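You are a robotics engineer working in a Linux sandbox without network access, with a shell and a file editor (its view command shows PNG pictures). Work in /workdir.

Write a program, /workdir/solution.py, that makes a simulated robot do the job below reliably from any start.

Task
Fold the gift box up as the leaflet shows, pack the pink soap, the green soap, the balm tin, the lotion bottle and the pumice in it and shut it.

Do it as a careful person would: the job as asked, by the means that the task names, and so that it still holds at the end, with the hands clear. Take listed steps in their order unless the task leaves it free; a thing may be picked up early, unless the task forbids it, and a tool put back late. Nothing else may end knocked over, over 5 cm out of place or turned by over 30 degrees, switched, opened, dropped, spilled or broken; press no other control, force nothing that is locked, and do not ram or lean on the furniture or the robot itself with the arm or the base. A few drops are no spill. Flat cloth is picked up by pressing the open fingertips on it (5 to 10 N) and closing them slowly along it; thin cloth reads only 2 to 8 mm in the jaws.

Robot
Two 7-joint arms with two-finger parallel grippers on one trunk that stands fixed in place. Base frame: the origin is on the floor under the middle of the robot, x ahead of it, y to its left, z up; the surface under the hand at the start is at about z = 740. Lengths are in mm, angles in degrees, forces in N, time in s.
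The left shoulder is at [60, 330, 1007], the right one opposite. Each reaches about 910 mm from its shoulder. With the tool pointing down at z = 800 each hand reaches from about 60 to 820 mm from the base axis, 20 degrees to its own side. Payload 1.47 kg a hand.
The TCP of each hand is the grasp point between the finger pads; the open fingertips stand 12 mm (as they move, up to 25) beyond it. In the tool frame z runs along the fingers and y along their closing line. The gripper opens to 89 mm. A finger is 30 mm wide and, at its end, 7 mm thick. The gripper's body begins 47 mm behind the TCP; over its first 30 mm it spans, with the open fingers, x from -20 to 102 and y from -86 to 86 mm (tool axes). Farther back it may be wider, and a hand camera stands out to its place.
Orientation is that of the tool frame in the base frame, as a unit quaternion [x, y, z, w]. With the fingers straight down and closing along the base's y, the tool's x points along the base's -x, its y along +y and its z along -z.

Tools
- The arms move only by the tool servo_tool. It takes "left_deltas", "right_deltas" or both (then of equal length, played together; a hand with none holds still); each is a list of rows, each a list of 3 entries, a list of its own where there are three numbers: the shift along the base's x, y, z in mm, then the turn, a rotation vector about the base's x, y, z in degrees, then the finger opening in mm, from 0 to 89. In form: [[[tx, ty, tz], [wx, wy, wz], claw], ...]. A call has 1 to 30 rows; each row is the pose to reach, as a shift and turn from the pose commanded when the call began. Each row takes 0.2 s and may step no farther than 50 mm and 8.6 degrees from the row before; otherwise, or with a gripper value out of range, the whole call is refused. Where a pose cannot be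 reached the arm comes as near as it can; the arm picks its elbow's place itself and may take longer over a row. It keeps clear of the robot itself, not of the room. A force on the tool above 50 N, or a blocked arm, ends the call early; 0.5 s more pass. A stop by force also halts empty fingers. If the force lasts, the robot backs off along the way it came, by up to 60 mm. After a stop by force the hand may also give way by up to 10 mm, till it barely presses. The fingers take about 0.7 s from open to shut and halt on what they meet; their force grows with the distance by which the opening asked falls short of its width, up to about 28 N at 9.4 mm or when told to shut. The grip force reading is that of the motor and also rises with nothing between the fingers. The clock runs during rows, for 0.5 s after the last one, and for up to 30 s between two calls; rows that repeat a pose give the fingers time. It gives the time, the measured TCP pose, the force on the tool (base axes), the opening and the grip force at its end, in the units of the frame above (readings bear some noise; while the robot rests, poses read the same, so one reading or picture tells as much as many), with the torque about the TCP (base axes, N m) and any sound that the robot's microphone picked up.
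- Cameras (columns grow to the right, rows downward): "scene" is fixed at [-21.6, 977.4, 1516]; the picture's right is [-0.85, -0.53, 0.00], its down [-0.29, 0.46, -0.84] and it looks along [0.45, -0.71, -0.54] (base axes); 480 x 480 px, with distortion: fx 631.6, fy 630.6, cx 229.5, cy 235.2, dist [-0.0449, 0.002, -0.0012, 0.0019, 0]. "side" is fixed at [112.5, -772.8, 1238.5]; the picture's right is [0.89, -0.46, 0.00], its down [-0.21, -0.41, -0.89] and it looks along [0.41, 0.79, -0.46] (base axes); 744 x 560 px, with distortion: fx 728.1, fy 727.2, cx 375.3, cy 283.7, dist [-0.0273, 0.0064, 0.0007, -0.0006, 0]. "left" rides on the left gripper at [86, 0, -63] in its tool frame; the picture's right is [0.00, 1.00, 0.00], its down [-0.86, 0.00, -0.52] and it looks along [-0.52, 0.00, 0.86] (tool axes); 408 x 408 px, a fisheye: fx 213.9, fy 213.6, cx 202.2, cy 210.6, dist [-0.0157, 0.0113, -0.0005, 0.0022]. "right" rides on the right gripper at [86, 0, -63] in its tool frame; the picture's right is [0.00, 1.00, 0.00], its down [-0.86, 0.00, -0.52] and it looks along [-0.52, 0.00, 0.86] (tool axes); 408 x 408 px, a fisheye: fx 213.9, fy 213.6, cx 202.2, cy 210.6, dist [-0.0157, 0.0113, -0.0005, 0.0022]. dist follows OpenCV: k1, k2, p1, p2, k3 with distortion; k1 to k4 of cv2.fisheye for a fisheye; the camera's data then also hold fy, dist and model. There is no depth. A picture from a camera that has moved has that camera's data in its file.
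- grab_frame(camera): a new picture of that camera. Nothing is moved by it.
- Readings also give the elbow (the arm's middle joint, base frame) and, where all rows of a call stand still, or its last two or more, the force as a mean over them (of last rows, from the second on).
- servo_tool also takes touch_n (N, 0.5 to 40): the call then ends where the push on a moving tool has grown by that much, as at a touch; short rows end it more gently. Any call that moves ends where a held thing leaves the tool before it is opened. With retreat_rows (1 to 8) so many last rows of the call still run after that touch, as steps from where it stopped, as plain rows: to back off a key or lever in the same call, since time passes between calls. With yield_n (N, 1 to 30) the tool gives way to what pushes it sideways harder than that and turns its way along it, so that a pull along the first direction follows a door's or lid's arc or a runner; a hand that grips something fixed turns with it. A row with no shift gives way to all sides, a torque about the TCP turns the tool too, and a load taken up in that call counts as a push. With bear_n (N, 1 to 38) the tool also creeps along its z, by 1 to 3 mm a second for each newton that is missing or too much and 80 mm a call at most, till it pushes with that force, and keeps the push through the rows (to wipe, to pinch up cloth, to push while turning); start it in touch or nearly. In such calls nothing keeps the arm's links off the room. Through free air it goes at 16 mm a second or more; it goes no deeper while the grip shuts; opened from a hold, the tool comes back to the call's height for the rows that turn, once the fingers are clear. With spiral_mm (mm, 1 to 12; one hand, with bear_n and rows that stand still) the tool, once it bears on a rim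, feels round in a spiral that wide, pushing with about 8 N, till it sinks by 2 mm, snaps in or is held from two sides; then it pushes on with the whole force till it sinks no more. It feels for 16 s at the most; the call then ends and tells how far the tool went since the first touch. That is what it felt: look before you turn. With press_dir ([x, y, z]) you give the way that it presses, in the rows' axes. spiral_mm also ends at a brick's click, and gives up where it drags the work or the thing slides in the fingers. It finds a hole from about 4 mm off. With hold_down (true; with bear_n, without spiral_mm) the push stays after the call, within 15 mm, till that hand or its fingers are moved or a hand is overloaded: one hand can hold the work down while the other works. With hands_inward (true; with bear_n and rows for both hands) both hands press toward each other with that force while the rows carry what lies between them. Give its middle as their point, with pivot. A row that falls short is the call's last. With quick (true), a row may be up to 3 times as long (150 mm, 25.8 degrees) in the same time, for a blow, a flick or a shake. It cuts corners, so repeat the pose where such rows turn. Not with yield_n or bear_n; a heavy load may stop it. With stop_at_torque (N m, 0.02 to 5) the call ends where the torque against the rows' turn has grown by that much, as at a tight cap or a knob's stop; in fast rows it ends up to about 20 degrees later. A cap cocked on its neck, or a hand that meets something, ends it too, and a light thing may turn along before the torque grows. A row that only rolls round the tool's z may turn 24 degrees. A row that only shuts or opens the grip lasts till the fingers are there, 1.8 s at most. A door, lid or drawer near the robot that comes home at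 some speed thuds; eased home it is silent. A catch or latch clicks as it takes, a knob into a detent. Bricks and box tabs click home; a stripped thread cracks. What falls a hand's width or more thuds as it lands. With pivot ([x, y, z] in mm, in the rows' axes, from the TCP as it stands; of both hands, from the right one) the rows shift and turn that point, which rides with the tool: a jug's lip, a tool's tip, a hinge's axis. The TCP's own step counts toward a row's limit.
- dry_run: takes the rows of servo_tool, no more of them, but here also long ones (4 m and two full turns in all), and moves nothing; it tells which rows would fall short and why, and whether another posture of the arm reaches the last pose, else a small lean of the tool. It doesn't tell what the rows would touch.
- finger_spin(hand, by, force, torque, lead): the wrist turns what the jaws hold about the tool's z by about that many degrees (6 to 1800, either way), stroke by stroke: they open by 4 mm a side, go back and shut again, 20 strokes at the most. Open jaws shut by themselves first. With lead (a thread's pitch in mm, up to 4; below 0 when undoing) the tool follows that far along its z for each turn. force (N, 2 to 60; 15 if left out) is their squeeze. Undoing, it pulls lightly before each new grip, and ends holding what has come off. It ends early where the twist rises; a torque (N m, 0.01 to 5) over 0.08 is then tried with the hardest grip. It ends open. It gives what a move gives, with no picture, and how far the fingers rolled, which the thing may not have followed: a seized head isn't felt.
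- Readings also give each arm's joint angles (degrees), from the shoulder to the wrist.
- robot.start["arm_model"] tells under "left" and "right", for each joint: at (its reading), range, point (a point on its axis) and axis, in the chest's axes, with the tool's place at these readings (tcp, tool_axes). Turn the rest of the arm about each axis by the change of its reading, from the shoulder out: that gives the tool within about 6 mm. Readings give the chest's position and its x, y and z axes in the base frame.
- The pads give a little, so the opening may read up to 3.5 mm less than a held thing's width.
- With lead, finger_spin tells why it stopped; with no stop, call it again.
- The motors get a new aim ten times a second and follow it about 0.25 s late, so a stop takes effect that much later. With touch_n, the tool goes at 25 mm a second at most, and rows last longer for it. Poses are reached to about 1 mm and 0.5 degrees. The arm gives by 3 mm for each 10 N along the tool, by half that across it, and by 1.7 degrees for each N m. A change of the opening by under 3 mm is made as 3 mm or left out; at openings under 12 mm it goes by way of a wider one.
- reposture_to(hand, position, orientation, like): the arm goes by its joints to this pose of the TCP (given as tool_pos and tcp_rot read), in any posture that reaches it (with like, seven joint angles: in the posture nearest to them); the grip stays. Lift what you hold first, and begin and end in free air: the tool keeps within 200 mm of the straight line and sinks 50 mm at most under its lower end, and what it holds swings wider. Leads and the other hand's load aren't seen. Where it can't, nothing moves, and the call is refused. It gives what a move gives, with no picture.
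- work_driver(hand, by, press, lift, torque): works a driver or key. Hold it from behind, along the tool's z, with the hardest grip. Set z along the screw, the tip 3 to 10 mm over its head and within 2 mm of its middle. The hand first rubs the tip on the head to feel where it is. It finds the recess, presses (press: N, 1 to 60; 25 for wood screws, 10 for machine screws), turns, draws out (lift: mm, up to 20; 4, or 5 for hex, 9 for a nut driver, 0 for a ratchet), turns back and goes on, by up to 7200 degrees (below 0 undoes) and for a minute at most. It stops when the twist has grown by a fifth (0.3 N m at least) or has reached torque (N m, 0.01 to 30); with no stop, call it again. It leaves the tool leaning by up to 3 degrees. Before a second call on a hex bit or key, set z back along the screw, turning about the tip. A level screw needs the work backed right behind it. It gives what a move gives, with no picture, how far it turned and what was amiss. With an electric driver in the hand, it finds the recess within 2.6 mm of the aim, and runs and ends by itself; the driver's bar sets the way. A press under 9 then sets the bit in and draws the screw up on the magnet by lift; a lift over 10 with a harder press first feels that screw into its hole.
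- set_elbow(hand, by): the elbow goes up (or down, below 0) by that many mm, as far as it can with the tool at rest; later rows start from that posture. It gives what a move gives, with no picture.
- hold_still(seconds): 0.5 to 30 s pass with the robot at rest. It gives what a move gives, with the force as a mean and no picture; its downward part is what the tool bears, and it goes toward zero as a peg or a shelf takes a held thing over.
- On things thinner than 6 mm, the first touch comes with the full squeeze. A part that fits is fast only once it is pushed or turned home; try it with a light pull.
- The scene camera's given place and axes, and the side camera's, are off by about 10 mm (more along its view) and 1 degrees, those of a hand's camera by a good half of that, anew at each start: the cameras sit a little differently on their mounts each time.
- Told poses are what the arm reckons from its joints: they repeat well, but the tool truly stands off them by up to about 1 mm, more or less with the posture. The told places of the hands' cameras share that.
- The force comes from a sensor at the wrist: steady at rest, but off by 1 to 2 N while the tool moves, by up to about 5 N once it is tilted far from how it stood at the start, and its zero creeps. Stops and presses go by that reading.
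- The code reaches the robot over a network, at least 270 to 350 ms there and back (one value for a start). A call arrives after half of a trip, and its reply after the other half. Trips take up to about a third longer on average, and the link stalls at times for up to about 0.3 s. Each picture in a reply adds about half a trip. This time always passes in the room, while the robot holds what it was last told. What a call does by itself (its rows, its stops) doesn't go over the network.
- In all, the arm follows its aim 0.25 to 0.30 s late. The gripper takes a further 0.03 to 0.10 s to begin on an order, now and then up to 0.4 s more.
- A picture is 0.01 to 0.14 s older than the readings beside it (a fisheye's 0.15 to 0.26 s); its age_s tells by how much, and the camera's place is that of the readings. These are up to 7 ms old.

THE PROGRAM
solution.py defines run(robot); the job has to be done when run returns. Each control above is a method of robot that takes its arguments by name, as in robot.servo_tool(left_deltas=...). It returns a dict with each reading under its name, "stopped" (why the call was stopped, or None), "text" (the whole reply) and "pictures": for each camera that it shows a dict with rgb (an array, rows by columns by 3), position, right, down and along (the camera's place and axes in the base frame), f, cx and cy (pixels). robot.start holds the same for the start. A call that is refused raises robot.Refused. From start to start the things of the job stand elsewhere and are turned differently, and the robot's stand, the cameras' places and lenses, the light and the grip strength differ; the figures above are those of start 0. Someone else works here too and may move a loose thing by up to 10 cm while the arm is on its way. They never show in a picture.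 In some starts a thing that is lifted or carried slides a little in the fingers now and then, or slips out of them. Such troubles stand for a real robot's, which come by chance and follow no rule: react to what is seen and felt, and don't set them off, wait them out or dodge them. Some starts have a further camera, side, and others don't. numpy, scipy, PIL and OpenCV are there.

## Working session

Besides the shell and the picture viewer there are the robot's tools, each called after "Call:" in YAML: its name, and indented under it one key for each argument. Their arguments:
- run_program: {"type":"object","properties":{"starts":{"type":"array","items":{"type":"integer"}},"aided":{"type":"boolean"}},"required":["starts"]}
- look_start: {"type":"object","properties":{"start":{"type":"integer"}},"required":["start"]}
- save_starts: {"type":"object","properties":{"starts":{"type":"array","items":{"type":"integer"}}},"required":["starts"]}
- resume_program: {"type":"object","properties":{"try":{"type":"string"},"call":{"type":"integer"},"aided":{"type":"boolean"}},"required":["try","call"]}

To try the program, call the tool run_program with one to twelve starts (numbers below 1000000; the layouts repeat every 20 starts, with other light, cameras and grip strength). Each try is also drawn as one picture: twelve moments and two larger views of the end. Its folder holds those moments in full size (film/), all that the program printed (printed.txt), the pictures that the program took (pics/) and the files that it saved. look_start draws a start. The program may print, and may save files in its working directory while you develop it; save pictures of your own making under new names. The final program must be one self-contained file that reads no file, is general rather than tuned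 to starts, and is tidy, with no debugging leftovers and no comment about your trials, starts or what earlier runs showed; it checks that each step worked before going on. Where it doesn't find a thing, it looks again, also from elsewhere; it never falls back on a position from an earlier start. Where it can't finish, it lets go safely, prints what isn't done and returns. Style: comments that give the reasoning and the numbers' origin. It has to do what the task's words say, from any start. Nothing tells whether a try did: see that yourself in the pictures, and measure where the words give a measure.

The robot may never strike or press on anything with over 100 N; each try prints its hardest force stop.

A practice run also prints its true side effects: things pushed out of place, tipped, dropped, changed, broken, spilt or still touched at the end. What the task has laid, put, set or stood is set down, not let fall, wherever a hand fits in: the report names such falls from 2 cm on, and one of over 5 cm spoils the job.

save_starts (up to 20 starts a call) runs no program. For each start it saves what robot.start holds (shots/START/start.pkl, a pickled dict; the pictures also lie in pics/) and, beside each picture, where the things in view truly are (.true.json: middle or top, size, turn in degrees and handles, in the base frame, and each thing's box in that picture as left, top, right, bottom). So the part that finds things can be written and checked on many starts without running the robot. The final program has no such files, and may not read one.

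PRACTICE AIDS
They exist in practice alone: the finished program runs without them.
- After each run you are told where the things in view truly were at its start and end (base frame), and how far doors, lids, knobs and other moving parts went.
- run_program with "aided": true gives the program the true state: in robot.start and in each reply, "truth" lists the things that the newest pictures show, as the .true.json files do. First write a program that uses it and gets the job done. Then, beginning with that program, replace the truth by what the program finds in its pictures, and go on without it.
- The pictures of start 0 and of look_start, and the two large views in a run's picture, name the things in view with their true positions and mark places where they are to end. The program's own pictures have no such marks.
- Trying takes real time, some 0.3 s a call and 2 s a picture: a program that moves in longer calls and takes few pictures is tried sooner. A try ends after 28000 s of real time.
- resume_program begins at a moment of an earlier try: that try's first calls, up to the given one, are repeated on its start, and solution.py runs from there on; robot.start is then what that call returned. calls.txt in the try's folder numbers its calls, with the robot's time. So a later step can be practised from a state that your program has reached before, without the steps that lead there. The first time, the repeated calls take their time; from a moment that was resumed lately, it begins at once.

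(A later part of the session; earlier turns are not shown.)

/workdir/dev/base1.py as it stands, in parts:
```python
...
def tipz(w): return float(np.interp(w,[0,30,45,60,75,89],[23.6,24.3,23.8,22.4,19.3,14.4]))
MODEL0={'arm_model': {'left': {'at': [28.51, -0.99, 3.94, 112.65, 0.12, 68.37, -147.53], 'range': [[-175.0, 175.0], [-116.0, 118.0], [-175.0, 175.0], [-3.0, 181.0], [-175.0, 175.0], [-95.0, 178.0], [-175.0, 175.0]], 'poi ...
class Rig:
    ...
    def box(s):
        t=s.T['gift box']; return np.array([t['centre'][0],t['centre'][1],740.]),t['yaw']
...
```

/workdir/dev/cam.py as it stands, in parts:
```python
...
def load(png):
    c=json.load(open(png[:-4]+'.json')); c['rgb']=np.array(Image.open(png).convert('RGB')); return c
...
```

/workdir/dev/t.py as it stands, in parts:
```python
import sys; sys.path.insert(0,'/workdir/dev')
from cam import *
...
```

View /workdir/m.png

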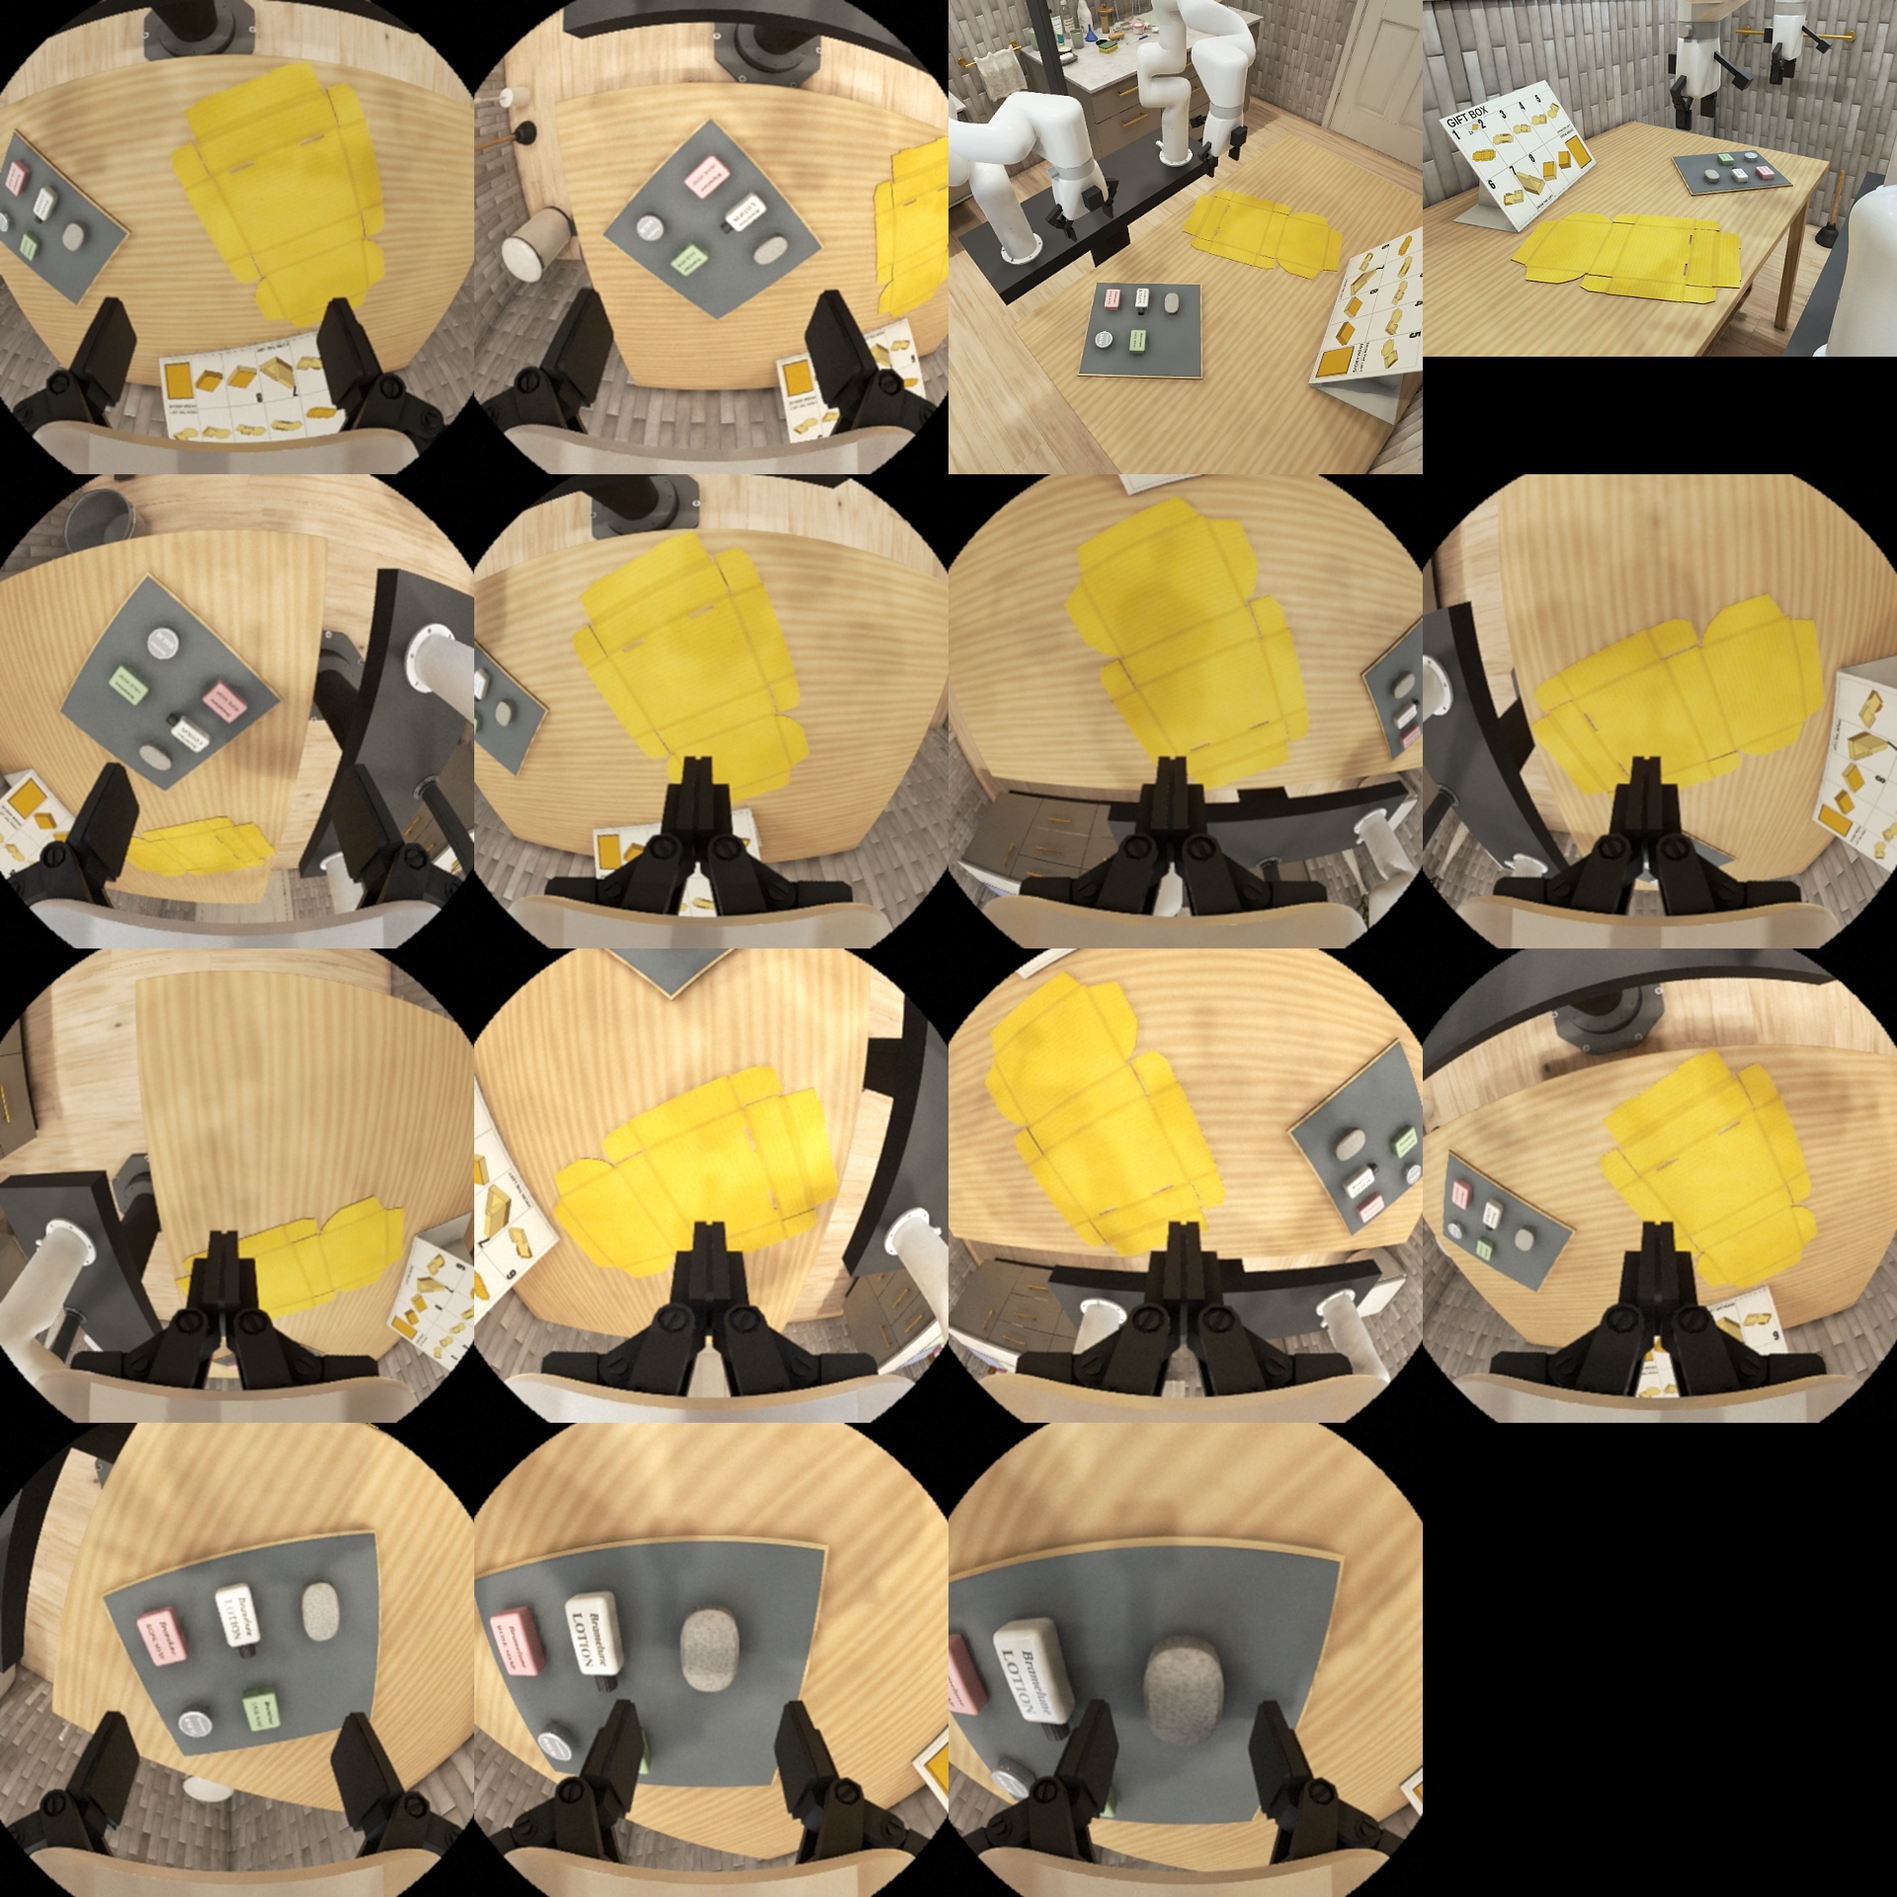

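```bash
cd /workdir; cat > /tmp/a.py <<'E'
import sys; sys.path.insert(0,'/workdir/dev')
from cam import *
import glob
rows=[]
for s in (1,2,5,9,12,13,16):
    fs=sorted(glob.glob(f'runs/043_start{s}/pics/*_left.png'))[3:4]+sorted(glob.glob(f'runs/043_start{s}/pics/*_right.png'))[2:3]
    r=[]
    for f in fs:
        im=np.array(Image.open(f).convert('RGB')); x=im.astype(float)
        y=(x[...,1]-x[...,2])/(x.sum(2)+20)
        r+=[im,np.repeat(np.clip(y*600,0,255).astype(np.uint8)[...,None],3,2)]
    rows.append(np.hstack(r))
Image.fromarray(np.vstack(rows)).resize((1200,2100)).save('m.png')
E
python3 /tmp/a.py
```

```text
(no output)
```

View /workdir/m.png

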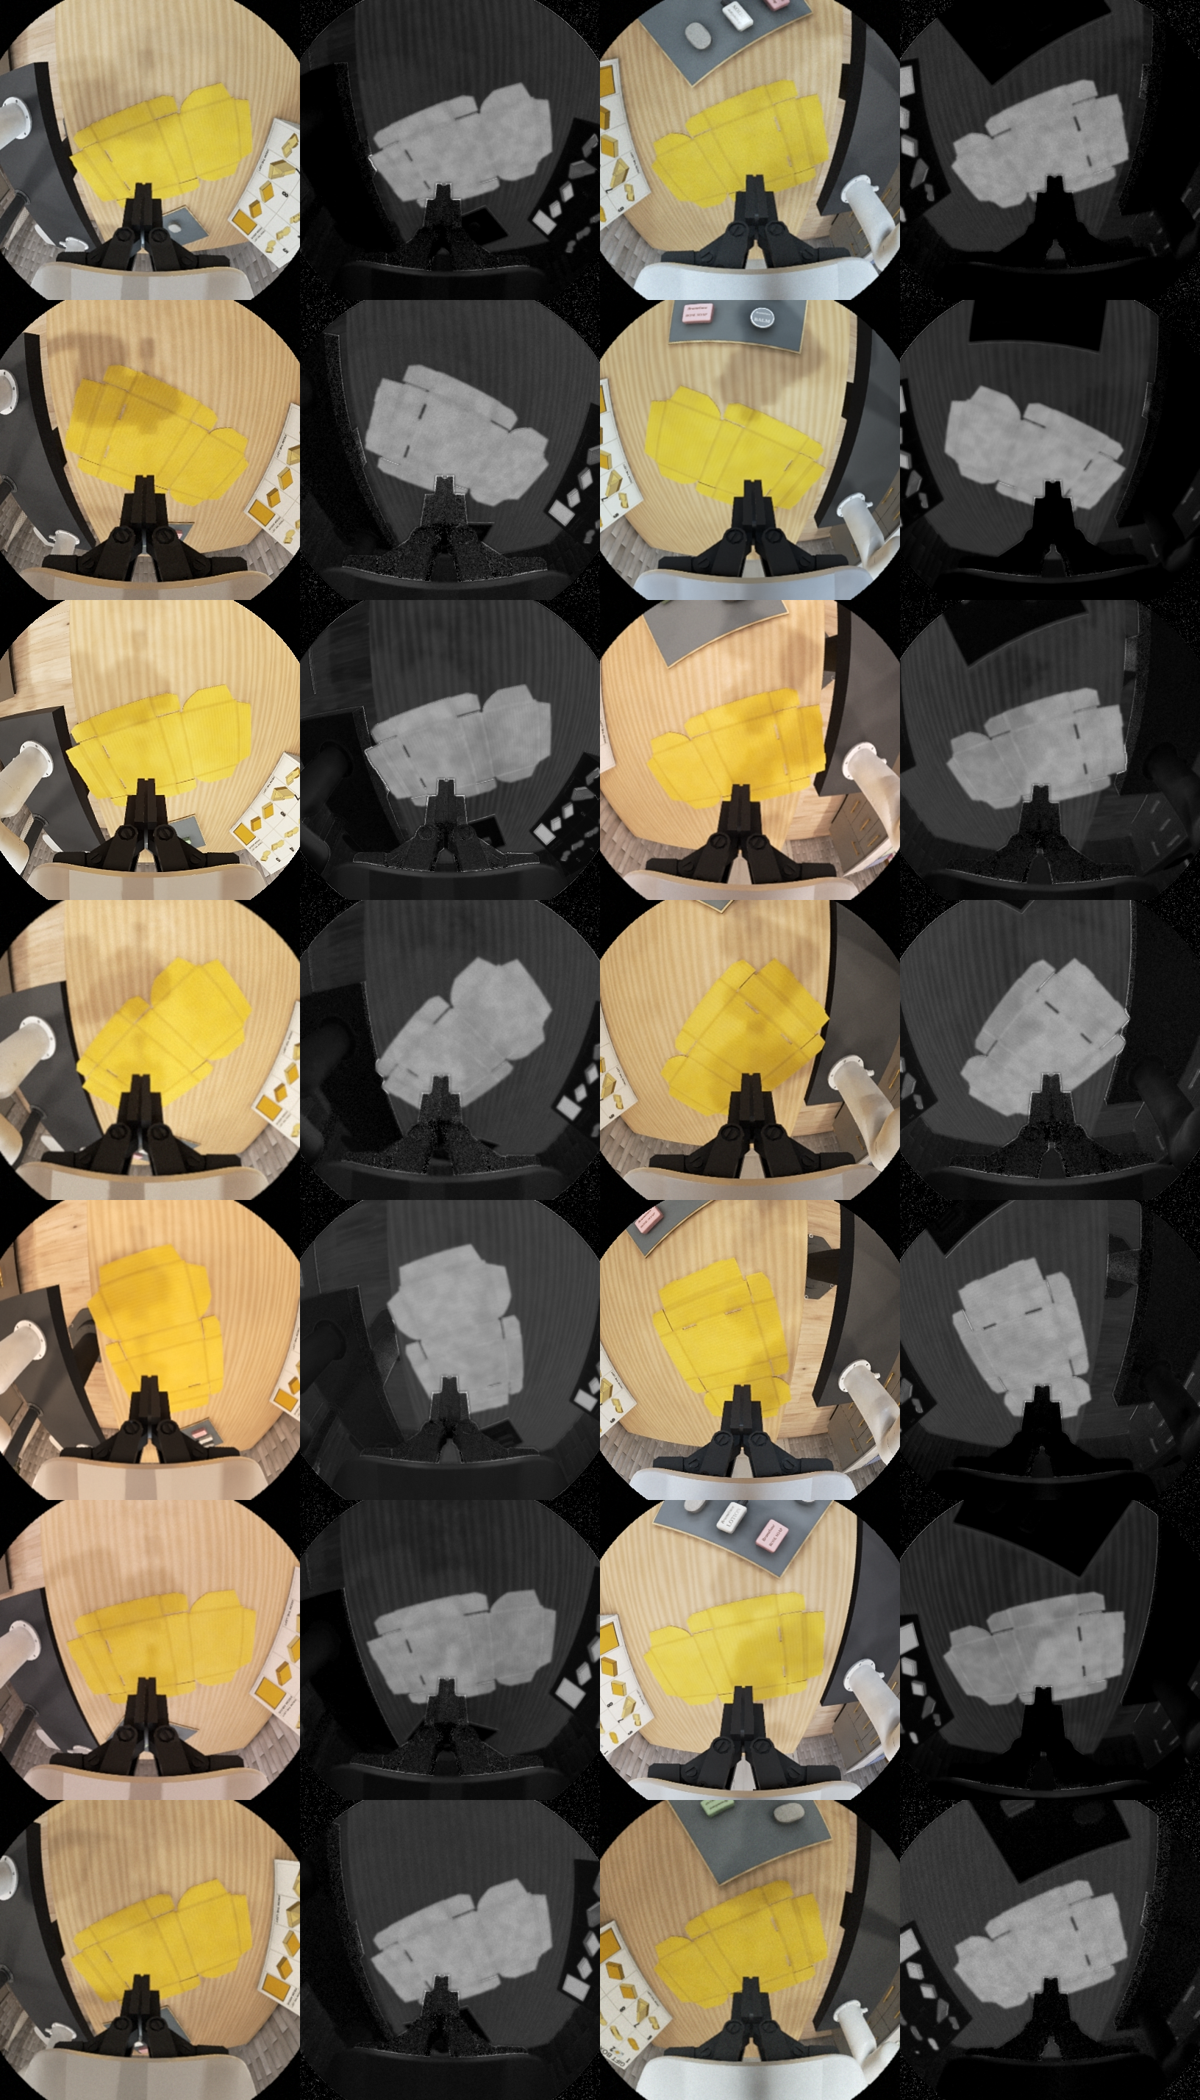

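```bash
mkdir -p /workdir/src; cd /workdir; cat > /tmp/a.py <<'E'
import json,glob,numpy as np,collections
D=collections.defaultdict(list)
for s in range(20):
    T={}
    for f in glob.glob(f'shots/{s}/pics/*.true.json')+glob.glob(f'runs/043_start{s}/pics/*.true.json'):
        for t in json.load(open(f))['things']: T[t['name']]=t
    b=T['gift box']; 
    ax=[np.array(t['axis'][:2])*(1 if 'back' in k or k.endswith('lid') or 'flap' in k else -1) for k,t in T.items() if 'axis' in t and not('side' in k or 'wing' in k)]
    a=np.mean(ax,0); a/=np.linalg.norm(a); X=a; Y=np.array([-a[1],a[0]])
    yaw=np.degrees(np.arctan2(a[1],a[0])); yaw=(yaw+b['yaw'])/2 if abs(yaw-b['yaw'])<2 else b['yaw']
    X=np.array([np.cos(np.radians(yaw)),np.sin(np.radians(yaw))]); Y=np.array([-X[1],X[0]])
    for k,t in T.items():
        if 'pivot' in t:
            L=lambda p:[(np.array(p[:2])-b['centre'][:2])@X,(np.array(p[:2])-b['centre'][:2])@Y]
            D[k].append(L(t['pivot'])+L(t['centre']))
for k,v in sorted(D.items()): print(k,len(v),np.mean(v,0).round(1),np.std(v,0).round(1))
E
python3 /tmp/a.py; python3 -c "import cv2,scipy,numpy;print(cv2.__version__,scipy.__version__,numpy.__version__)"
```

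```text
gift box back wall 20 [-0.1 74.1  0.1 98.2] [0.5 0.4 0.3 0.4]
gift box front wall 19 [ -0.1 -74.1  -0.1 -98.2] [0.6 0.3 0.5 0.4]
gift box inner wall 17 [-1.000e-01 -1.288e+02 -1.000e-01 -1.527e+02] [0.5 0.3 0.6 0.4]
gift box left back ear 4 [-121.2   70.8 -120.5   98. ] [0.3 0.7 0.2 0.5]
gift box left front ear 10 [-121.2  -70.4 -120.5  -99.6] [0.4 0.5 0.3 0.4]
gift box left lid wing 1 [ -91.5  192.4 -109.3  195.1] [0. 0. 0. 0.]
gift box left side 14 [ -96.6    0.2 -120.8    0. ] [0.4 0.3 0.4 0.5]
gift box lid 2 [3.000e-01 1.220e+02 1.000e-01 1.909e+02] [0.2 0.6 0.5 0.2]
gift box right back ear 16 [121.3  70.6 120.4  97.7] [0.4 0.7 0.4 0.5]
gift box right front ear 19 [121.2 -70.7 120.4 -99.9] [0.4 0.6 0.4 0.6]
gift box right lid wing 4 [ 92.  191.3 110.2 194.2] [0.7 0.2 0.4 0.3]
gift box right side 20 [ 9.650e+01 -1.000e-01  1.205e+02 -0.000e+00] [0.5 0.4 0.4 0.5]
gift box wall top 18 [-1.000e-01 -1.220e+02 -1.000e-01 -1.256e+02] [0.4 0.4 0.6 0.4]
4.12.0 1.16.1 2.3.5
```

```bash
cd /workdir/src; cat > 00_head.py <<'E'
"""Fold the gift box as the leaflet shows, pack the five things in it and shut it.

One hand holds the blank down while a shut fingertip of the other lifts a
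panel by its cut edge and folds it past upright, since card springs back by
about half.  The hand cameras calibrate themselves on the flat blank and then
follow the box by fitting a hinged model of it to its yellow outline, which
also tells how far each fold has stayed.

Lengths are in mm, angles in degrees, forces in N.  Box frame: origin on the
table under the middle of the floor, X toward the right side, Y toward the lid.
"""
import math

import cv2
import numpy as np
from scipy.optimize import least_squares
from scipy.spatial.transform import Rotation

TABLE = 740.0                      # height of the table, from the task
UP = np.array([0.0, 0.0, 1.0])
HANDS = ("left", "right")
OTHER = {"left": "right", "right": "left"}
SIGN = {"left": -1, "right": 1}    # sign of X on that side of the box


class Failed(Exception):
    """A step that could not be done."""


E
cat > 10_geom.py <<'E'
# ---------------------------------------------------------------- geometry

def sind(a):
    return math.sin(math.radians(a))


def cosd(a):
    return math.cos(math.radians(a))


def wrap(a):
    return (a + 180) % 360 - 180


def heading(a):
    """Level unit vector at azimuth a."""
    return np.array([cosd(a), sind(a), 0.0])


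def azimuth(v):
    return math.degrees(math.atan2(v[1], v[0]))


def turn(vector):
    return Rotation.from_rotvec(np.asarray(vector, float), degrees=True).as_matrix()


def turn_vector(matrix):
    return Rotation.from_matrix(matrix).as_rotvec(degrees=True)


def tool_axes(camera, lean=0.0, toward=0.0):
    """Fingers down, the camera on the side of azimuth `camera`, the body leaning toward an azimuth."""
    return turn(np.cross(UP, heading(toward)) * lean) @ turn(UP * camera) @ np.diag([1.0, -1.0, -1.0])


def split_axes(axes):
    """The reverse of tool_axes: the camera's azimuth, and the lean as a rotation vector."""
    body = -axes[:, 2]
    axis = np.cross(UP, body)
    size = np.linalg.norm(axis)
    lean = axis / size * math.degrees(math.atan2(size, body[2])) if size > 1e-9 else np.zeros(3)
    return azimuth((turn(-lean) @ axes)[:, 0]), lean


def both_ways(half):
    """An outline that is symmetric in X, from its right half."""
    return half + [(-x, y) for x, y in reversed(half)]


# The blank as measured in rectified pictures.  Each panel has its parent, a point of its crease,
# the azimuth in which it points away from that crease, and its outline, all lying flat.
CARD = 2.6
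SIDE_X, WALL_Y, EAR_Y, WING_X = 96.5, 74.1, 70.6, 92.0
TOP_Y, INNER_Y, LID_Y, FLAP_Y = -121.8, -129.2, 122.1, 260.2
SIDE_LENGTH, INNER_EDGE, FLAP_LENGTH, WING_LENGTH = 47.8, -176.0, 40.0, 39.0
PANELS = {
    "floor": (None, (0, 0), 0, both_ways([(SIDE_X, -WALL_Y), (SIDE_X, WALL_Y)])),
    "front wall": ("floor", (0, -WALL_Y), -90, both_ways([(96.5, TOP_Y), (96.5, -WALL_Y)])),
    "wall top": ("front wall", (0, TOP_Y), -90, both_ways([(94, INNER_Y), (94, TOP_Y)])),
    "inner wall": ("wall top", (0, INNER_Y), -90, both_ways(
        [(35, INNER_EDGE), (37, -179), (70, -179), (72, INNER_EDGE), (94, INNER_EDGE), (94, INNER_Y)])),
    "back wall": ("floor", (0, WALL_Y), 90, both_ways([(96.5, WALL_Y), (96.5, LID_Y)])),
    "lid": ("back wall", (0, LID_Y), 90, both_ways([(WING_X, LID_Y), (WING_X, FLAP_Y)])),
    "flap": ("lid", (0, FLAP_Y), 90, both_ways([(86, FLAP_Y), (77, FLAP_Y + FLAP_LENGTH)])),
}
for _side, _s in SIGN.items():
    for _name, _parent, (_x, _y), _out, _outline in (
            ("side", "floor", (SIDE_X, 0), 90 - 90 * _s,
             [(SIDE_X, -EAR_Y), (144.3, -EAR_Y), (144.3, EAR_Y), (SIDE_X, EAR_Y)]),
            ("front ear", _side + " side", (120, -EAR_Y), -90,
             [(99, -EAR_Y), (99, -129), (134, -129), (143, -110), (143, -EAR_Y)]),
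            ("back ear", _side + " side", (120, EAR_Y), 90,
             [(99, EAR_Y), (99, 125), (134, 125), (143, 106), (143, EAR_Y)]),
            ("wing", "lid", (WING_X, 190), 90 - 90 * _s,
             [(WING_X, 126), (112, 138), (126, 155), (131, 172), (131, 237), (105, 255), (WING_X, 255)])):
        PANELS[f"{_side} {_name}"] = (_parent, (_s * _x, _y), _out, [(_s * x, y) for x, y in _outline])


def rim_samples(spacing=5.0):
    """Points along all panel rims in the card's middle plane: panel number, place, outward direction."""
    rows = []
    for number, (_, _, _, outline) in enumerate(PANELS.values()):
        corners = np.array(outline, float)
        sense = np.sign(cv2.contourArea(corners.astype(np.float32), True))
        for a, b in zip(corners, np.roll(corners, -1, axis=0)):
            length = np.linalg.norm(b - a)
            out = sense * np.array([b[1] - a[1], a[0] - b[0]]) / length
            count = max(1, round(length / spacing))
            rows += [[number, *(a + (b - a) * i / count), CARD / 2, *out, 0, i > 0] for i in range(count)]
    rows = np.array(rows)
    return rows[:, 0].astype(int), rows[:, 1:4], rows[:, 4:7], rows[:, 7] > 0


RIM_PANEL, RIM_POINT, RIM_OUT, RIM_STRAIGHT = rim_samples()


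class Box:
    """Where the box lies on the table, and the angle of each of its creases."""

    def __init__(self, x, y, yaw, folds=None):
        self.centre, self.yaw = np.array([x, y, TABLE]), yaw
        self.X, self.Y = heading(yaw), heading(yaw + 90)
        self.folds = {**dict.fromkeys(PANELS, 0.0), **(folds or {})}

    def at(self, x, y, z=0.0):
        return self.centre + x * self.X + y * self.Y + z * UP

    def local(self, point):
        return (np.asarray(point) - self.centre) @ np.array([self.X, self.Y, UP]).T

    def toward(self, angle):
        return heading(self.yaw + angle)

    def axes(self, camera, lean=0.0, toward=0.0):
        return tool_axes(self.yaw + camera, lean, self.yaw + toward)

    def moved(self, x, y, yaw):
        return Box(x, y, yaw, self.folds)

    def folded(self, folds):
        return Box(*self.centre[:2], self.yaw, {**self.folds, **folds})

    def frames(self):
        """For each panel, the rotation and the shift that take it from flat to its place."""
        frames = {}
        for name, (parent, crease, out, _) in PANELS.items():
            if parent is None:
                frames[name] = (np.array([self.X, self.Y, UP]).T, self.centre)
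                continue
            axes, shift = frames[parent]
            pivot = np.array([*crease, CARD / 2])
            folded = axes @ turn(heading(out - 90) * self.folds[name])
            frames[name] = (folded, shift + (axes - folded) @ pivot)
        return np.array([f[0] for f in frames.values()]), np.array([f[1] for f in frames.values()])

    def place(self, panel=RIM_PANEL, flat=RIM_POINT):
        """Where points of the flat blank are now; by default all the rim samples."""
        axes, shift = self.frames()
        return np.einsum("nij,nj->ni", axes[panel], flat) + shift[panel]


E
cat > 20_vision.py <<'E'
# ---------------------------------------------------------------- seeing the box

LENS_CIRCLE = 232      # px; the fisheye's picture is black from about 240 px off its middle
BODY_ROW = 335         # px; from here down the gripper's own body fills the picture


def sample(image, uv):
    uv = uv.astype(np.float32)
    flat = uv.reshape(-1, uv.shape[-2], 2)
    found = cv2.remap(image, flat[..., 0], flat[..., 1], cv2.INTER_LINEAR)
    return found.reshape(uv.shape[:-1] + image.shape[2:])


class View:
    """A picture from a hand's camera."""

    def __init__(self, hand, picture, mount):
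        self.hand = hand
        self.rgb = np.asarray(picture["rgb"], np.float32)
        self.told = (np.array(picture["position"], float), Rotation.from_matrix(
            np.array([picture[k] for k in ("right", "down", "along")], float).T).as_matrix())
        self.focal = np.array([picture["f"], picture["fy"]])
        self.middle = np.array([picture["cx"], picture["cy"]])
        self.lens = picture["dist"]
        self.mount_at(mount)
        # Green minus blue, over the brightness, is blind to shadows: about 0.27 on the card, 0.1 on wood.
        bright = self.rgb.sum(axis=2)
        self.yellow = (self.rgb[..., 1] - self.rgb[..., 2]) / (bright + 20)
        rows, columns = np.indices(bright.shape)
        self.inside = (np.hypot(columns - self.middle[0], rows - self.middle[1]) < LENS_CIRCLE) & (rows < BODY_ROW)
        # Black things (the fingers, above all) hide what is behind them and tint the pixels next to them.
        black = (bright < 150) & (cv2.blur(self.yellow, (3, 3)) < 0.18)
        black = cv2.morphologyEx(black.astype(np.uint8), cv2.MORPH_OPEN, np.ones((3, 3)))
        self.clear = (self.inside & (cv2.dilate(black, np.ones((5, 5))) == 0)).astype(np.float32)

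    def mount_at(self, mount):
        """mount: the camera's shift and turn against its told pose, and by how many px edges bleed."""
        position, axes = self.told
        self.position, self.axes, self.bleed = position + axes @ mount[:3], axes @ turn(mount[3:6]), mount[6]

    def project(self, points):
        seen = (points - self.position) @ self.axes
        radius = np.hypot(seen[..., 0], seen[..., 1]) + 1e-9
        angle = np.arctan2(radius, seen[..., 2])
        angle = angle * np.polyval([*self.lens[3::-1], 1], angle ** 2)
        return seen[..., :2] * (angle / radius)[..., None] * self.focal + self.middle

    def silhouette(self, box, scale=2):
        uv = self.project(box.place())
        mask = np.zeros((scale * self.rgb.shape[0], scale * self.rgb.shape[1]), np.uint8)
        for number in range(len(PANELS)):
            corners = np.round((scale * (uv[RIM_PANEL == number] + 0.5) - 0.5) * 16).astype(np.int32)
            cv2.fillPoly(mask, [corners], 255, shift=4)
        return cv2.resize(mask, self.rgb.shape[1::-1], interpolation=cv2.INTER_AREA).astype(np.float32) / 255

    def card_level(self):
        """The yellowness half way between the table's and the card's, which the colour cast shifts."""
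        values = cv2.blur(self.yellow, (3, 3))[self.clear > 0]
        level = 0.19
        for _ in range(3):
            card, wood = values[values > level], values[(values <= level) & (values > 0.04)]
            if min(len(card), len(wood)) > 300:
                level = (np.median(card) + np.median(wood)) / 2
        return level


class Plan:
    """A square grid of points on a level plane; rows run along x, columns along y."""

    def __init__(self, centre, reach, step, height=0.0):
        self.step = step
        span = np.arange(-round(reach / step), round(reach / step) + 1) * step
        x, y = np.meshgrid(centre[0] + span, centre[1] + span, indexing="ij")
        self.points = np.stack([x, y, np.full_like(x, TABLE + height)], axis=-1)

    def of(self, view, image):
        return sample(image, view.project(self.points))


def search_box(view, box, reach, yaw_range):
    """The pose near `box` at which its silhouette covers the most card and the least table."""
    step, size = 5.0, 340.0       # the blank reaches 320 mm from the middle of its floor
    card = np.where(cv2.blur(view.yellow, (3, 3)) > view.card_level(), 1, -1).astype(np.float32) * view.clear
    seen = Plan(box.centre, size + reach, step).of(view, card)
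    # A view from straight above the box's middle would lose the parallax of the raised panels.
    shape = Plan(box.centre, size, step).of(view, view.silhouette(box))
    if max(abs(angle) for angle in box.folds.values()) < 5:
        shape = np.zeros_like(shape)
        cells = (box.place()[:, 1::-1] - box.centre[1::-1] + size) / step
        for number in range(len(PANELS)):
            cv2.fillPoly(shape, [np.round(cells[RIM_PANEL == number] * 16).astype(np.int32)], 1, shift=4)
    best = (-np.inf, box)
    for angle in np.arange(-yaw_range, yaw_range + 1, 3.0):
        spin = cv2.getRotationMatrix2D((size / step, size / step), angle, 1)
        score = cv2.matchTemplate(seen, cv2.warpAffine(shape, spin, shape.shape), cv2.TM_CCORR)
        row, column = np.unravel_index(score.argmax(), score.shape)
        if score.max() > best[0]:
            shift = (np.array([row, column]) - (len(score) - 1) / 2) * step
            best = (score.max(), box.moved(*(box.centre[:2] + shift), wrap(box.yaw + angle)))
    return best[1]


def find_edges(view, box, width):
    """Pair the rim samples that lie on the box's silhouette with the card's edge within `width` px.

    Returns their panels, their places on the flat blank, the edge points and the outward normals in the
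    picture, and the panels of all the samples at which an edge should have shown.
    """
    axes, _ = box.frames()
    axes = axes[RIM_PANEL]
    points = box.place()
    uv = view.project(points)
    along = view.project(points + np.einsum("nij,nj->ni", axes, np.cross(UP, RIM_OUT))) - uv
    normal = along[:, ::-1] * [1, -1] / (np.linalg.norm(along, axis=1)[:, None] + 1e-9)
    outward = view.project(points + np.einsum("nij,nj->ni", axes, RIM_OUT)) - uv
    normal *= np.where((normal * outward).sum(axis=1) < 0, -1, 1)[:, None]
    # Of the card's two faces, the one whose rim sticks out farther makes the silhouette.
    face = view.project(points + axes[:, :, 2] * CARD / 2) - uv
    side = np.where((normal * face).sum(axis=1) < 0, -1, 1)[:, None]
    flat, uv = RIM_POINT + side * UP * CARD / 2, uv + side * face

    offsets = np.arange(-width - 3, width + 3.01, 0.5)
    line = uv[:, None] + offsets[:, None] * normal[:, None]
    drawn = sample(view.silhouette(box), line)
    due = (RIM_STRAIGHT & (drawn[:, (offsets > 1.4) & (offsets < 5)].max(axis=1) < 0.3)
           & (drawn[:, (offsets < -2) & (offsets > -5)].min(axis=1) > 0.7)
           & (sample(view.clear, line)[:, abs(offsets) < 5].min(axis=1) > 0.99))
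    profile = sample(view.yellow, line)
    # Means over 1.5 to 3 px to either side of each candidate place, clear of the lens's blur.
    windows = np.lib.stride_tricks.sliding_window_view(profile, 13, axis=1)
    inner, outer = windows[..., :4].mean(axis=2), windows[..., -4:].mean(axis=2)
    drop = windows[..., :6].mean(axis=2) - windows[..., 7:].mean(axis=2)
    level = view.card_level()
    drop = np.where((inner > level) & (outer < level), drop - 0.002 * abs(offsets[6:-6]), 0)
    rows, best = np.arange(len(uv)), drop.argmax(axis=1)
    inner, outer = inner[rows, best], outer[rows, best]
    share = (windows[rows, best, 3:10] - outer[:, None]) / np.maximum(inner - outer, 1e-3)[:, None]
    offset = offsets[6:-6][best] + 0.5 * (np.clip(share, 0, 1).sum(axis=1) - 3.5)
    found = due & (drop[rows, best] > 0.06)
    return (RIM_PANEL[found], flat[found], (uv + offset[:, None] * normal)[found], normal[found]), RIM_PANEL[due]


def edge_errors(view, box, edges):
    panel, flat, uv, normal = edges
    return ((view.project(box.place(panel, flat)) - uv) * normal).sum(axis=1) + view.bleed


def fit_box(views, box, loose=None, mounts=None, widths=(9, 5, 3, 3)):
    """Fit the box's pose to the outline in the views.

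    loose gives the creases to fit as well, each with how far it may be from its angle in `box`.
    With mounts, those of the cameras are fitted too, and are changed in place.  Returns the box, and
    for each panel the share of its visible rim that lies within 1.5 px of the card's edge.
    """
    loose, hands = loose or {}, list(mounts or ())
    mount_spread = [5, 5, 5, 0.6, 0.6, 0.6, 0.5]           # the task's figures for the mounts
    spread = np.array([100, 100, 30, *loose.values(), *mount_spread * len(hands)], float)
    prior = np.array([*box.centre[:2], box.yaw, *(box.folds[name] for name in loose), *[0] * 7 * len(hands)], float)
    values = np.concatenate([prior[:3 + len(loose)], *(mounts[hand] for hand in hands)])

    def apply(values):
        for hand, mount in zip(hands, values[3 + len(loose):].reshape(-1, 7)):
            mounts[hand] = mount.copy()
        for view in views if hands else ():
            view.mount_at(mounts[view.hand])
        return box.moved(*values[:3]).folded(dict(zip(loose, values[3:])))

    def errors(values, pairs, scale):
        trial = apply(values)
        off = np.concatenate([edge_errors(view, trial, edges) for view, (edges, _) in zip(views, pairs)])
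        # Cauchy's loss for the edges, as some of them belong to something else.
        return np.concatenate([np.sign(off) * scale * np.sqrt(np.log1p((off / scale) ** 2)), (values - prior) / spread])

    for width in widths:
        pairs = [find_edges(view, apply(values), width) for view in views]
        values = least_squares(errors, values, args=(pairs, width / 4), x_scale=spread, max_nfev=8).x
    fitted = apply(values)
    hits, due = np.zeros(len(PANELS)), np.zeros(len(PANELS))
    for view in views:
        edges, panels = find_edges(view, fitted, 3)
        np.add.at(hits, edges[0][abs(edge_errors(view, fitted, edges)) < 1.5], 1)
        np.add.at(due, panels, 1)
    return fitted, dict(zip(PANELS, hits)), dict(zip(PANELS, due))


E
cat > /workdir/dev/lib.py <<'E'
import glob,json,os,sys,time
from PIL import Image
src=''.join(open(f).read() for f in sorted(glob.glob('/workdir/src/[0-9]*.py')))
open('/tmp/all_src.py','w').write(src)
exec(compile(src,'/tmp/all_src.py','exec'))
np.set_printoptions(precision=2,suppress=True,linewidth=200)
def pic(png):
    c=json.load(open(png[:-4]+'.json')); c['rgb']=np.array(Image.open(png).convert('RGB')); return c
def hand_of(f): return 'left' if f.endswith('left.png') else 'right'
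def truth(s):
    T={}
    for f in glob.glob(f'/workdir/shots/{s%20}/pics/*.true.json'):
        for t in json.load(open(f))['things']: T[t['name']]=t
    return T
def draw(view,box,scale=2,width=3):
    im=cv2.resize(view.rgb.astype(np.uint8),None,fx=scale,fy=scale,interpolation=cv2.INTER_CUBIC)
    for u in view.project(box.place()): cv2.circle(im,tuple(np.round((u+.5)*scale-.5).astype(int)),0,(0,0,255),-1)
    e,_=find_edges(view,box,width)
    for u,r in zip(e[2],edge_errors(view,box,e)): cv2.circle(im,tuple(np.round((u+.5)*scale-.5).astype(int)),1,(0,160,0) if abs(r)<1.5 else (255,0,0),-1)
    return im
def sheet(ims,cols,out='/workdir/m.png'):
    h=max(i.shape[0] for i in ims); w=max(i.shape[1] for i in ims); o=np.zeros((h*((len(ims)+cols-1)//cols),w*cols,3),np.uint8)
    for k,i in enumerate(ims): o[k//cols*h:k//cols*h+i.shape[0],k%cols*w:k%cols*w+i.shape[1]]=i
    Image.fromarray(o).save(out)
E
cat > /workdir/dev/t_cal.py <<'E'
exec(open('/workdir/dev/lib.py').read())
import pickle
out={}
for s in (1,2,4,5,9,12,13,16):
    fs=sorted(glob.glob(f'/workdir/runs/043_start{s}/pics/*_left.png')); fr=sorted(glob.glob(f'/workdir/runs/043_start{s}/pics/*_right.png'))
    mounts={h:np.zeros(7) for h in HANDS}; t0=time.time()
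    V=[View(hand_of(f),pic(f),mounts[hand_of(f)]) for f in fs[:4]+fr[2:5]]
    b=search_box(V[0],Box(450,200,0),250,180); t1=time.time()
    b0,hit,due=fit_box(V[:1],b)
    b,hit,due=fit_box(V,b0,mounts=mounts); T=truth(s)['gift box']
    r=np.concatenate([edge_errors(v,b,find_edges(v,b,3)[0]) for v in V])
    print(s,T['centre'][:2],T['yaw'],'single',b0.centre[:2],round(b0.yaw,2),'bundle',b.centre[:2],round(b.yaw,2),sum(hit.values()),sum(due.values()),'rms',r.std().round(2),'t',round(t1-t0,1),round(time.time()-t1,1))
    print('    ',mounts['left'],mounts['right'])
    print('    ',[np.r_[(lambda q:(*(q.centre[:2]-b.centre[:2]),q.yaw-b.yaw))(fit_box([v],b)[0])] for v in V])
    out[s]=(V,b,mounts)
acc=0;w=0
X,Y=np.meshgrid(np.arange(-160,160.1,1/3),np.arange(315,-195,-1/3))
for s,(V,b,m) in out.items():
    P=b.centre+X[...,None]*b.X+Y[...,None]*b.Y+UP*1.3
    for v in V:
        uv=v.project(P); d=np.linalg.norm(P-v.position,axis=2); k=sample(v.clear,uv)*(330/d)**6
        acc=acc+np.dstack([sample(v.yellow,uv),sample(v.rgb.sum(2),uv)])*k[...,None]; w=w+k
acc/=w[...,None]; np.save('/tmp/avg.npy',acc)
pickle.dump({s:(b.centre,b.yaw,m) for s,(V,b,m) in out.items()},open('/tmp/cal.pkl','wb'))
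E
cd /workdir; python3 dev/t_cal.py
cat > /tmp/a.py <<'E'
exec(open('/workdir/dev/lib.py').read())
a=np.load('/tmp/avg.npy'); a=(a+a[:,::-1])/2
im=np.repeat(np.clip((a[...,0]-0.05)*1000,0,255).astype(np.uint8)[...,None],3,2)[:,480:].copy()
im=cv2.resize(im,None,fx=2,fy=2,interpolation=cv2.INTER_CUBIC)
f=lambda x,y:(int(round(x*6)),int(round((315-y)*6)))
for x in range(0,160,10): cv2.line(im,f(x,315),f(x,-195),(0,0,200) if x%50==0 else (90,90,160),1)
for y in range(-190,315,10):
    cv2.line(im,f(0,y),f(160,y),(0,0,200) if y%50==0 else (90,90,160),1)
    if y%50==0: cv2.putText(im,str(y),f(1,y),0,.7,(0,0,255),2)
for n,(_,_,_,o) in PANELS.items(): cv2.polylines(im,[np.array([f(*p) for p in o])],True,(255,0,0),1)
sheet([im[:1530],im[1530:]],2)
E
python3 /tmp/a.py
```

```text
1 [415.0, 181.0] -68.0 single [421.11 177.78] -68.28 bundle [415.66 181.66] -69.27 1547.0 1598.0 rms 0.58 t 1.4 2.6
     [ 6.8  -4.87 -7.29 -0.43 -0.75  0.47 -0.13] [-1.63  2.51 -0.94 -0.31 -0.34  1.06 -0.49]
     [array([0.67, 0.36, 0.03]), array([ 0.15, -0.5 ,  0.11]), array([ 0.24, -0.19, -0.06]), array([-0.03,  0.08,  0.02]), array([-0.69, -0.28, -0.11]), array([-0.41,  0.5 , -0.07]), array([0.07, 0.15, 0.07])]
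2 [433.0, 160.0] -115.0 single [426.86 155.37] -115.2 bundle [433.05 159.19] -115.14 1578.0 1613.0 rms 0.53 t 1.5 2.6
     [ 3.14  3.44  6.18 -0.19  0.09 -0.06  0.01] [-2.98 -0.39 -0.17  0.08  0.38 -0.21 -0.29]
     [array([-0.24,  0.05, -0.01]), array([ 0.24, -0.2 , -0.12]), array([-0.05, -0.17,  0.02]), array([ 0.04, -0.04,  0.05]), array([-0.14,  0.09, -0.  ]), array([0.11, 0.14, 0.04]), array([ 0.01,  0.12, -0.02])]
4 [478.0, 228.0] -66.0 single [475.77 221.28] -65.7 bundle [479.08 228.14] -65.85 1579.0 1621.0 rms 0.54 t 1.9 2.4
     [ 5.35 -0.36  2.49 -0.31  0.16  0.31 -0.06] [-0.03  5.84  9.18 -0.23  0.11 -0.25 -0.29]
     [array([ 0.01,  0.05, -0.01]), array([-0.28, -0.26,  0.05]), array([-0.18, -0.13, -0.04]), array([ 0.05, -0.12,  0.06]), array([ 0.31,  0.06, -0.03]), array([ 0.1 ,  0.11, -0.01]), array([0.27, 0.39, 0.05])]
5 [371.0, 322.0] -73.0 single [371.27 317.03] -73.1 bundle [369.84 320.45] -72.67 1424.0 1462.0 rms 0.58 t 2.1 2.5
     [ 1.4   0.37 -0.7   0.2   0.47 -0.11 -0.24] [ 5.35 -2.19  1.03  0.5   0.16 -0.47 -0.34]
     [array([ 0.12,  0.17, -0.06]), array([-0.53, -0.4 ,  0.03]), array([-0.06,  0.  , -0.01]), array([ 0.42, -0.02,  0.08]), array([-0.47, -0.1 , -0.11]), array([-0.1 ,  0.22, -0.03]), array([0.09, 0.08, 0.04])]
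9 [348.0, 236.0] -42.0 single [344.94 229.49] -42.97 bundle [348.47 237.54] -42.5 1445.0 1518.0 rms 0.61 t 2.0 2.5
     [ 4.89  3.63  3.6   0.02  0.58 -0.1  -0.09] [-0.39  5.66  5.26  0.04 -0.12  0.51 -0.01]
     [array([ 0.28,  0.55, -0.02]), array([0.25, 0.02, 0.07]), array([0.25, 0.04, 0.01]), array([-0.2 , -0.01,  0.06]), array([ 0.01, -0.16, -0.16]), array([-0.48, -0.43,  0.05]), array([-0.1 ,  0.  , -0.05])]
12 [462.0, 222.0] 17.0 single [459.18 224.42] 17.42 bundle [461.19 223.92] 16.76 1646.0 1690.0 rms 0.54 t 1.9 2.4
     [ 0.55 -0.3  -6.06 -0.82 -0.25  0.27 -0.16] [ 4.82 -3.27 -3.91  0.29  0.32  0.43 -0.18]
     [array([0.14, 0.42, 0.07]), array([-0.13, -0.27,  0.03]), array([0.2 , 0.32, 0.05]), array([ 0.11, -0.36, -0.07]), array([-0.17, -0.08, -0.02]), array([-0.14,  0.09, -0.02]), array([-0.05, -0.1 , -0.  ])]
13 [401.0, 265.0] -78.0 single [397.35 265.78] -77.6 bundle [400.91 264.37] -78.04 1624.0 1673.0 rms 0.53 t 1.9 2.2
     [ 3.01  1.15  1.54 -0.15 -0.65  0.17 -0.11] [ 4.73 -3.66  1.92 -0.2   0.11  0.33 -0.01]
     [array([-0.1,  0.1, -0. ]), array([ 0.12, -0.18,  0.01]), array([-0.05,  0.12, -0.06]), array([0.22, 0.04, 0.07]), array([-0.17, -0.08, -0.05]), array([-0.08,  0.06,  0.03]), array([ 0.04, -0.  ,  0.  ])]
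16 [439.0, 58.0] -66.0 single [440.85  58.28] -66.9 bundle [438.89  59.08] -66.28 1594.0 1625.0 rms 0.52 t 2.1 2.3
     [ 6.14  1.65 -9.99 -0.17 -0.38 -0.29 -0.09] [ -0.89   2.15 -10.92   0.08  -0.01   0.29   0.01]
     [array([-0.08,  0.2 ,  0.  ]), array([0.31, 0.1 , 0.02]), array([-0.08,  0.25, -0.12]), array([-0.17,  0.1 ,  0.03]), array([-0.02, -0.41, -0.03]), array([-0.44, -0.2 ,  0.  ]), array([0.27, 0.01, 0.04])]
```

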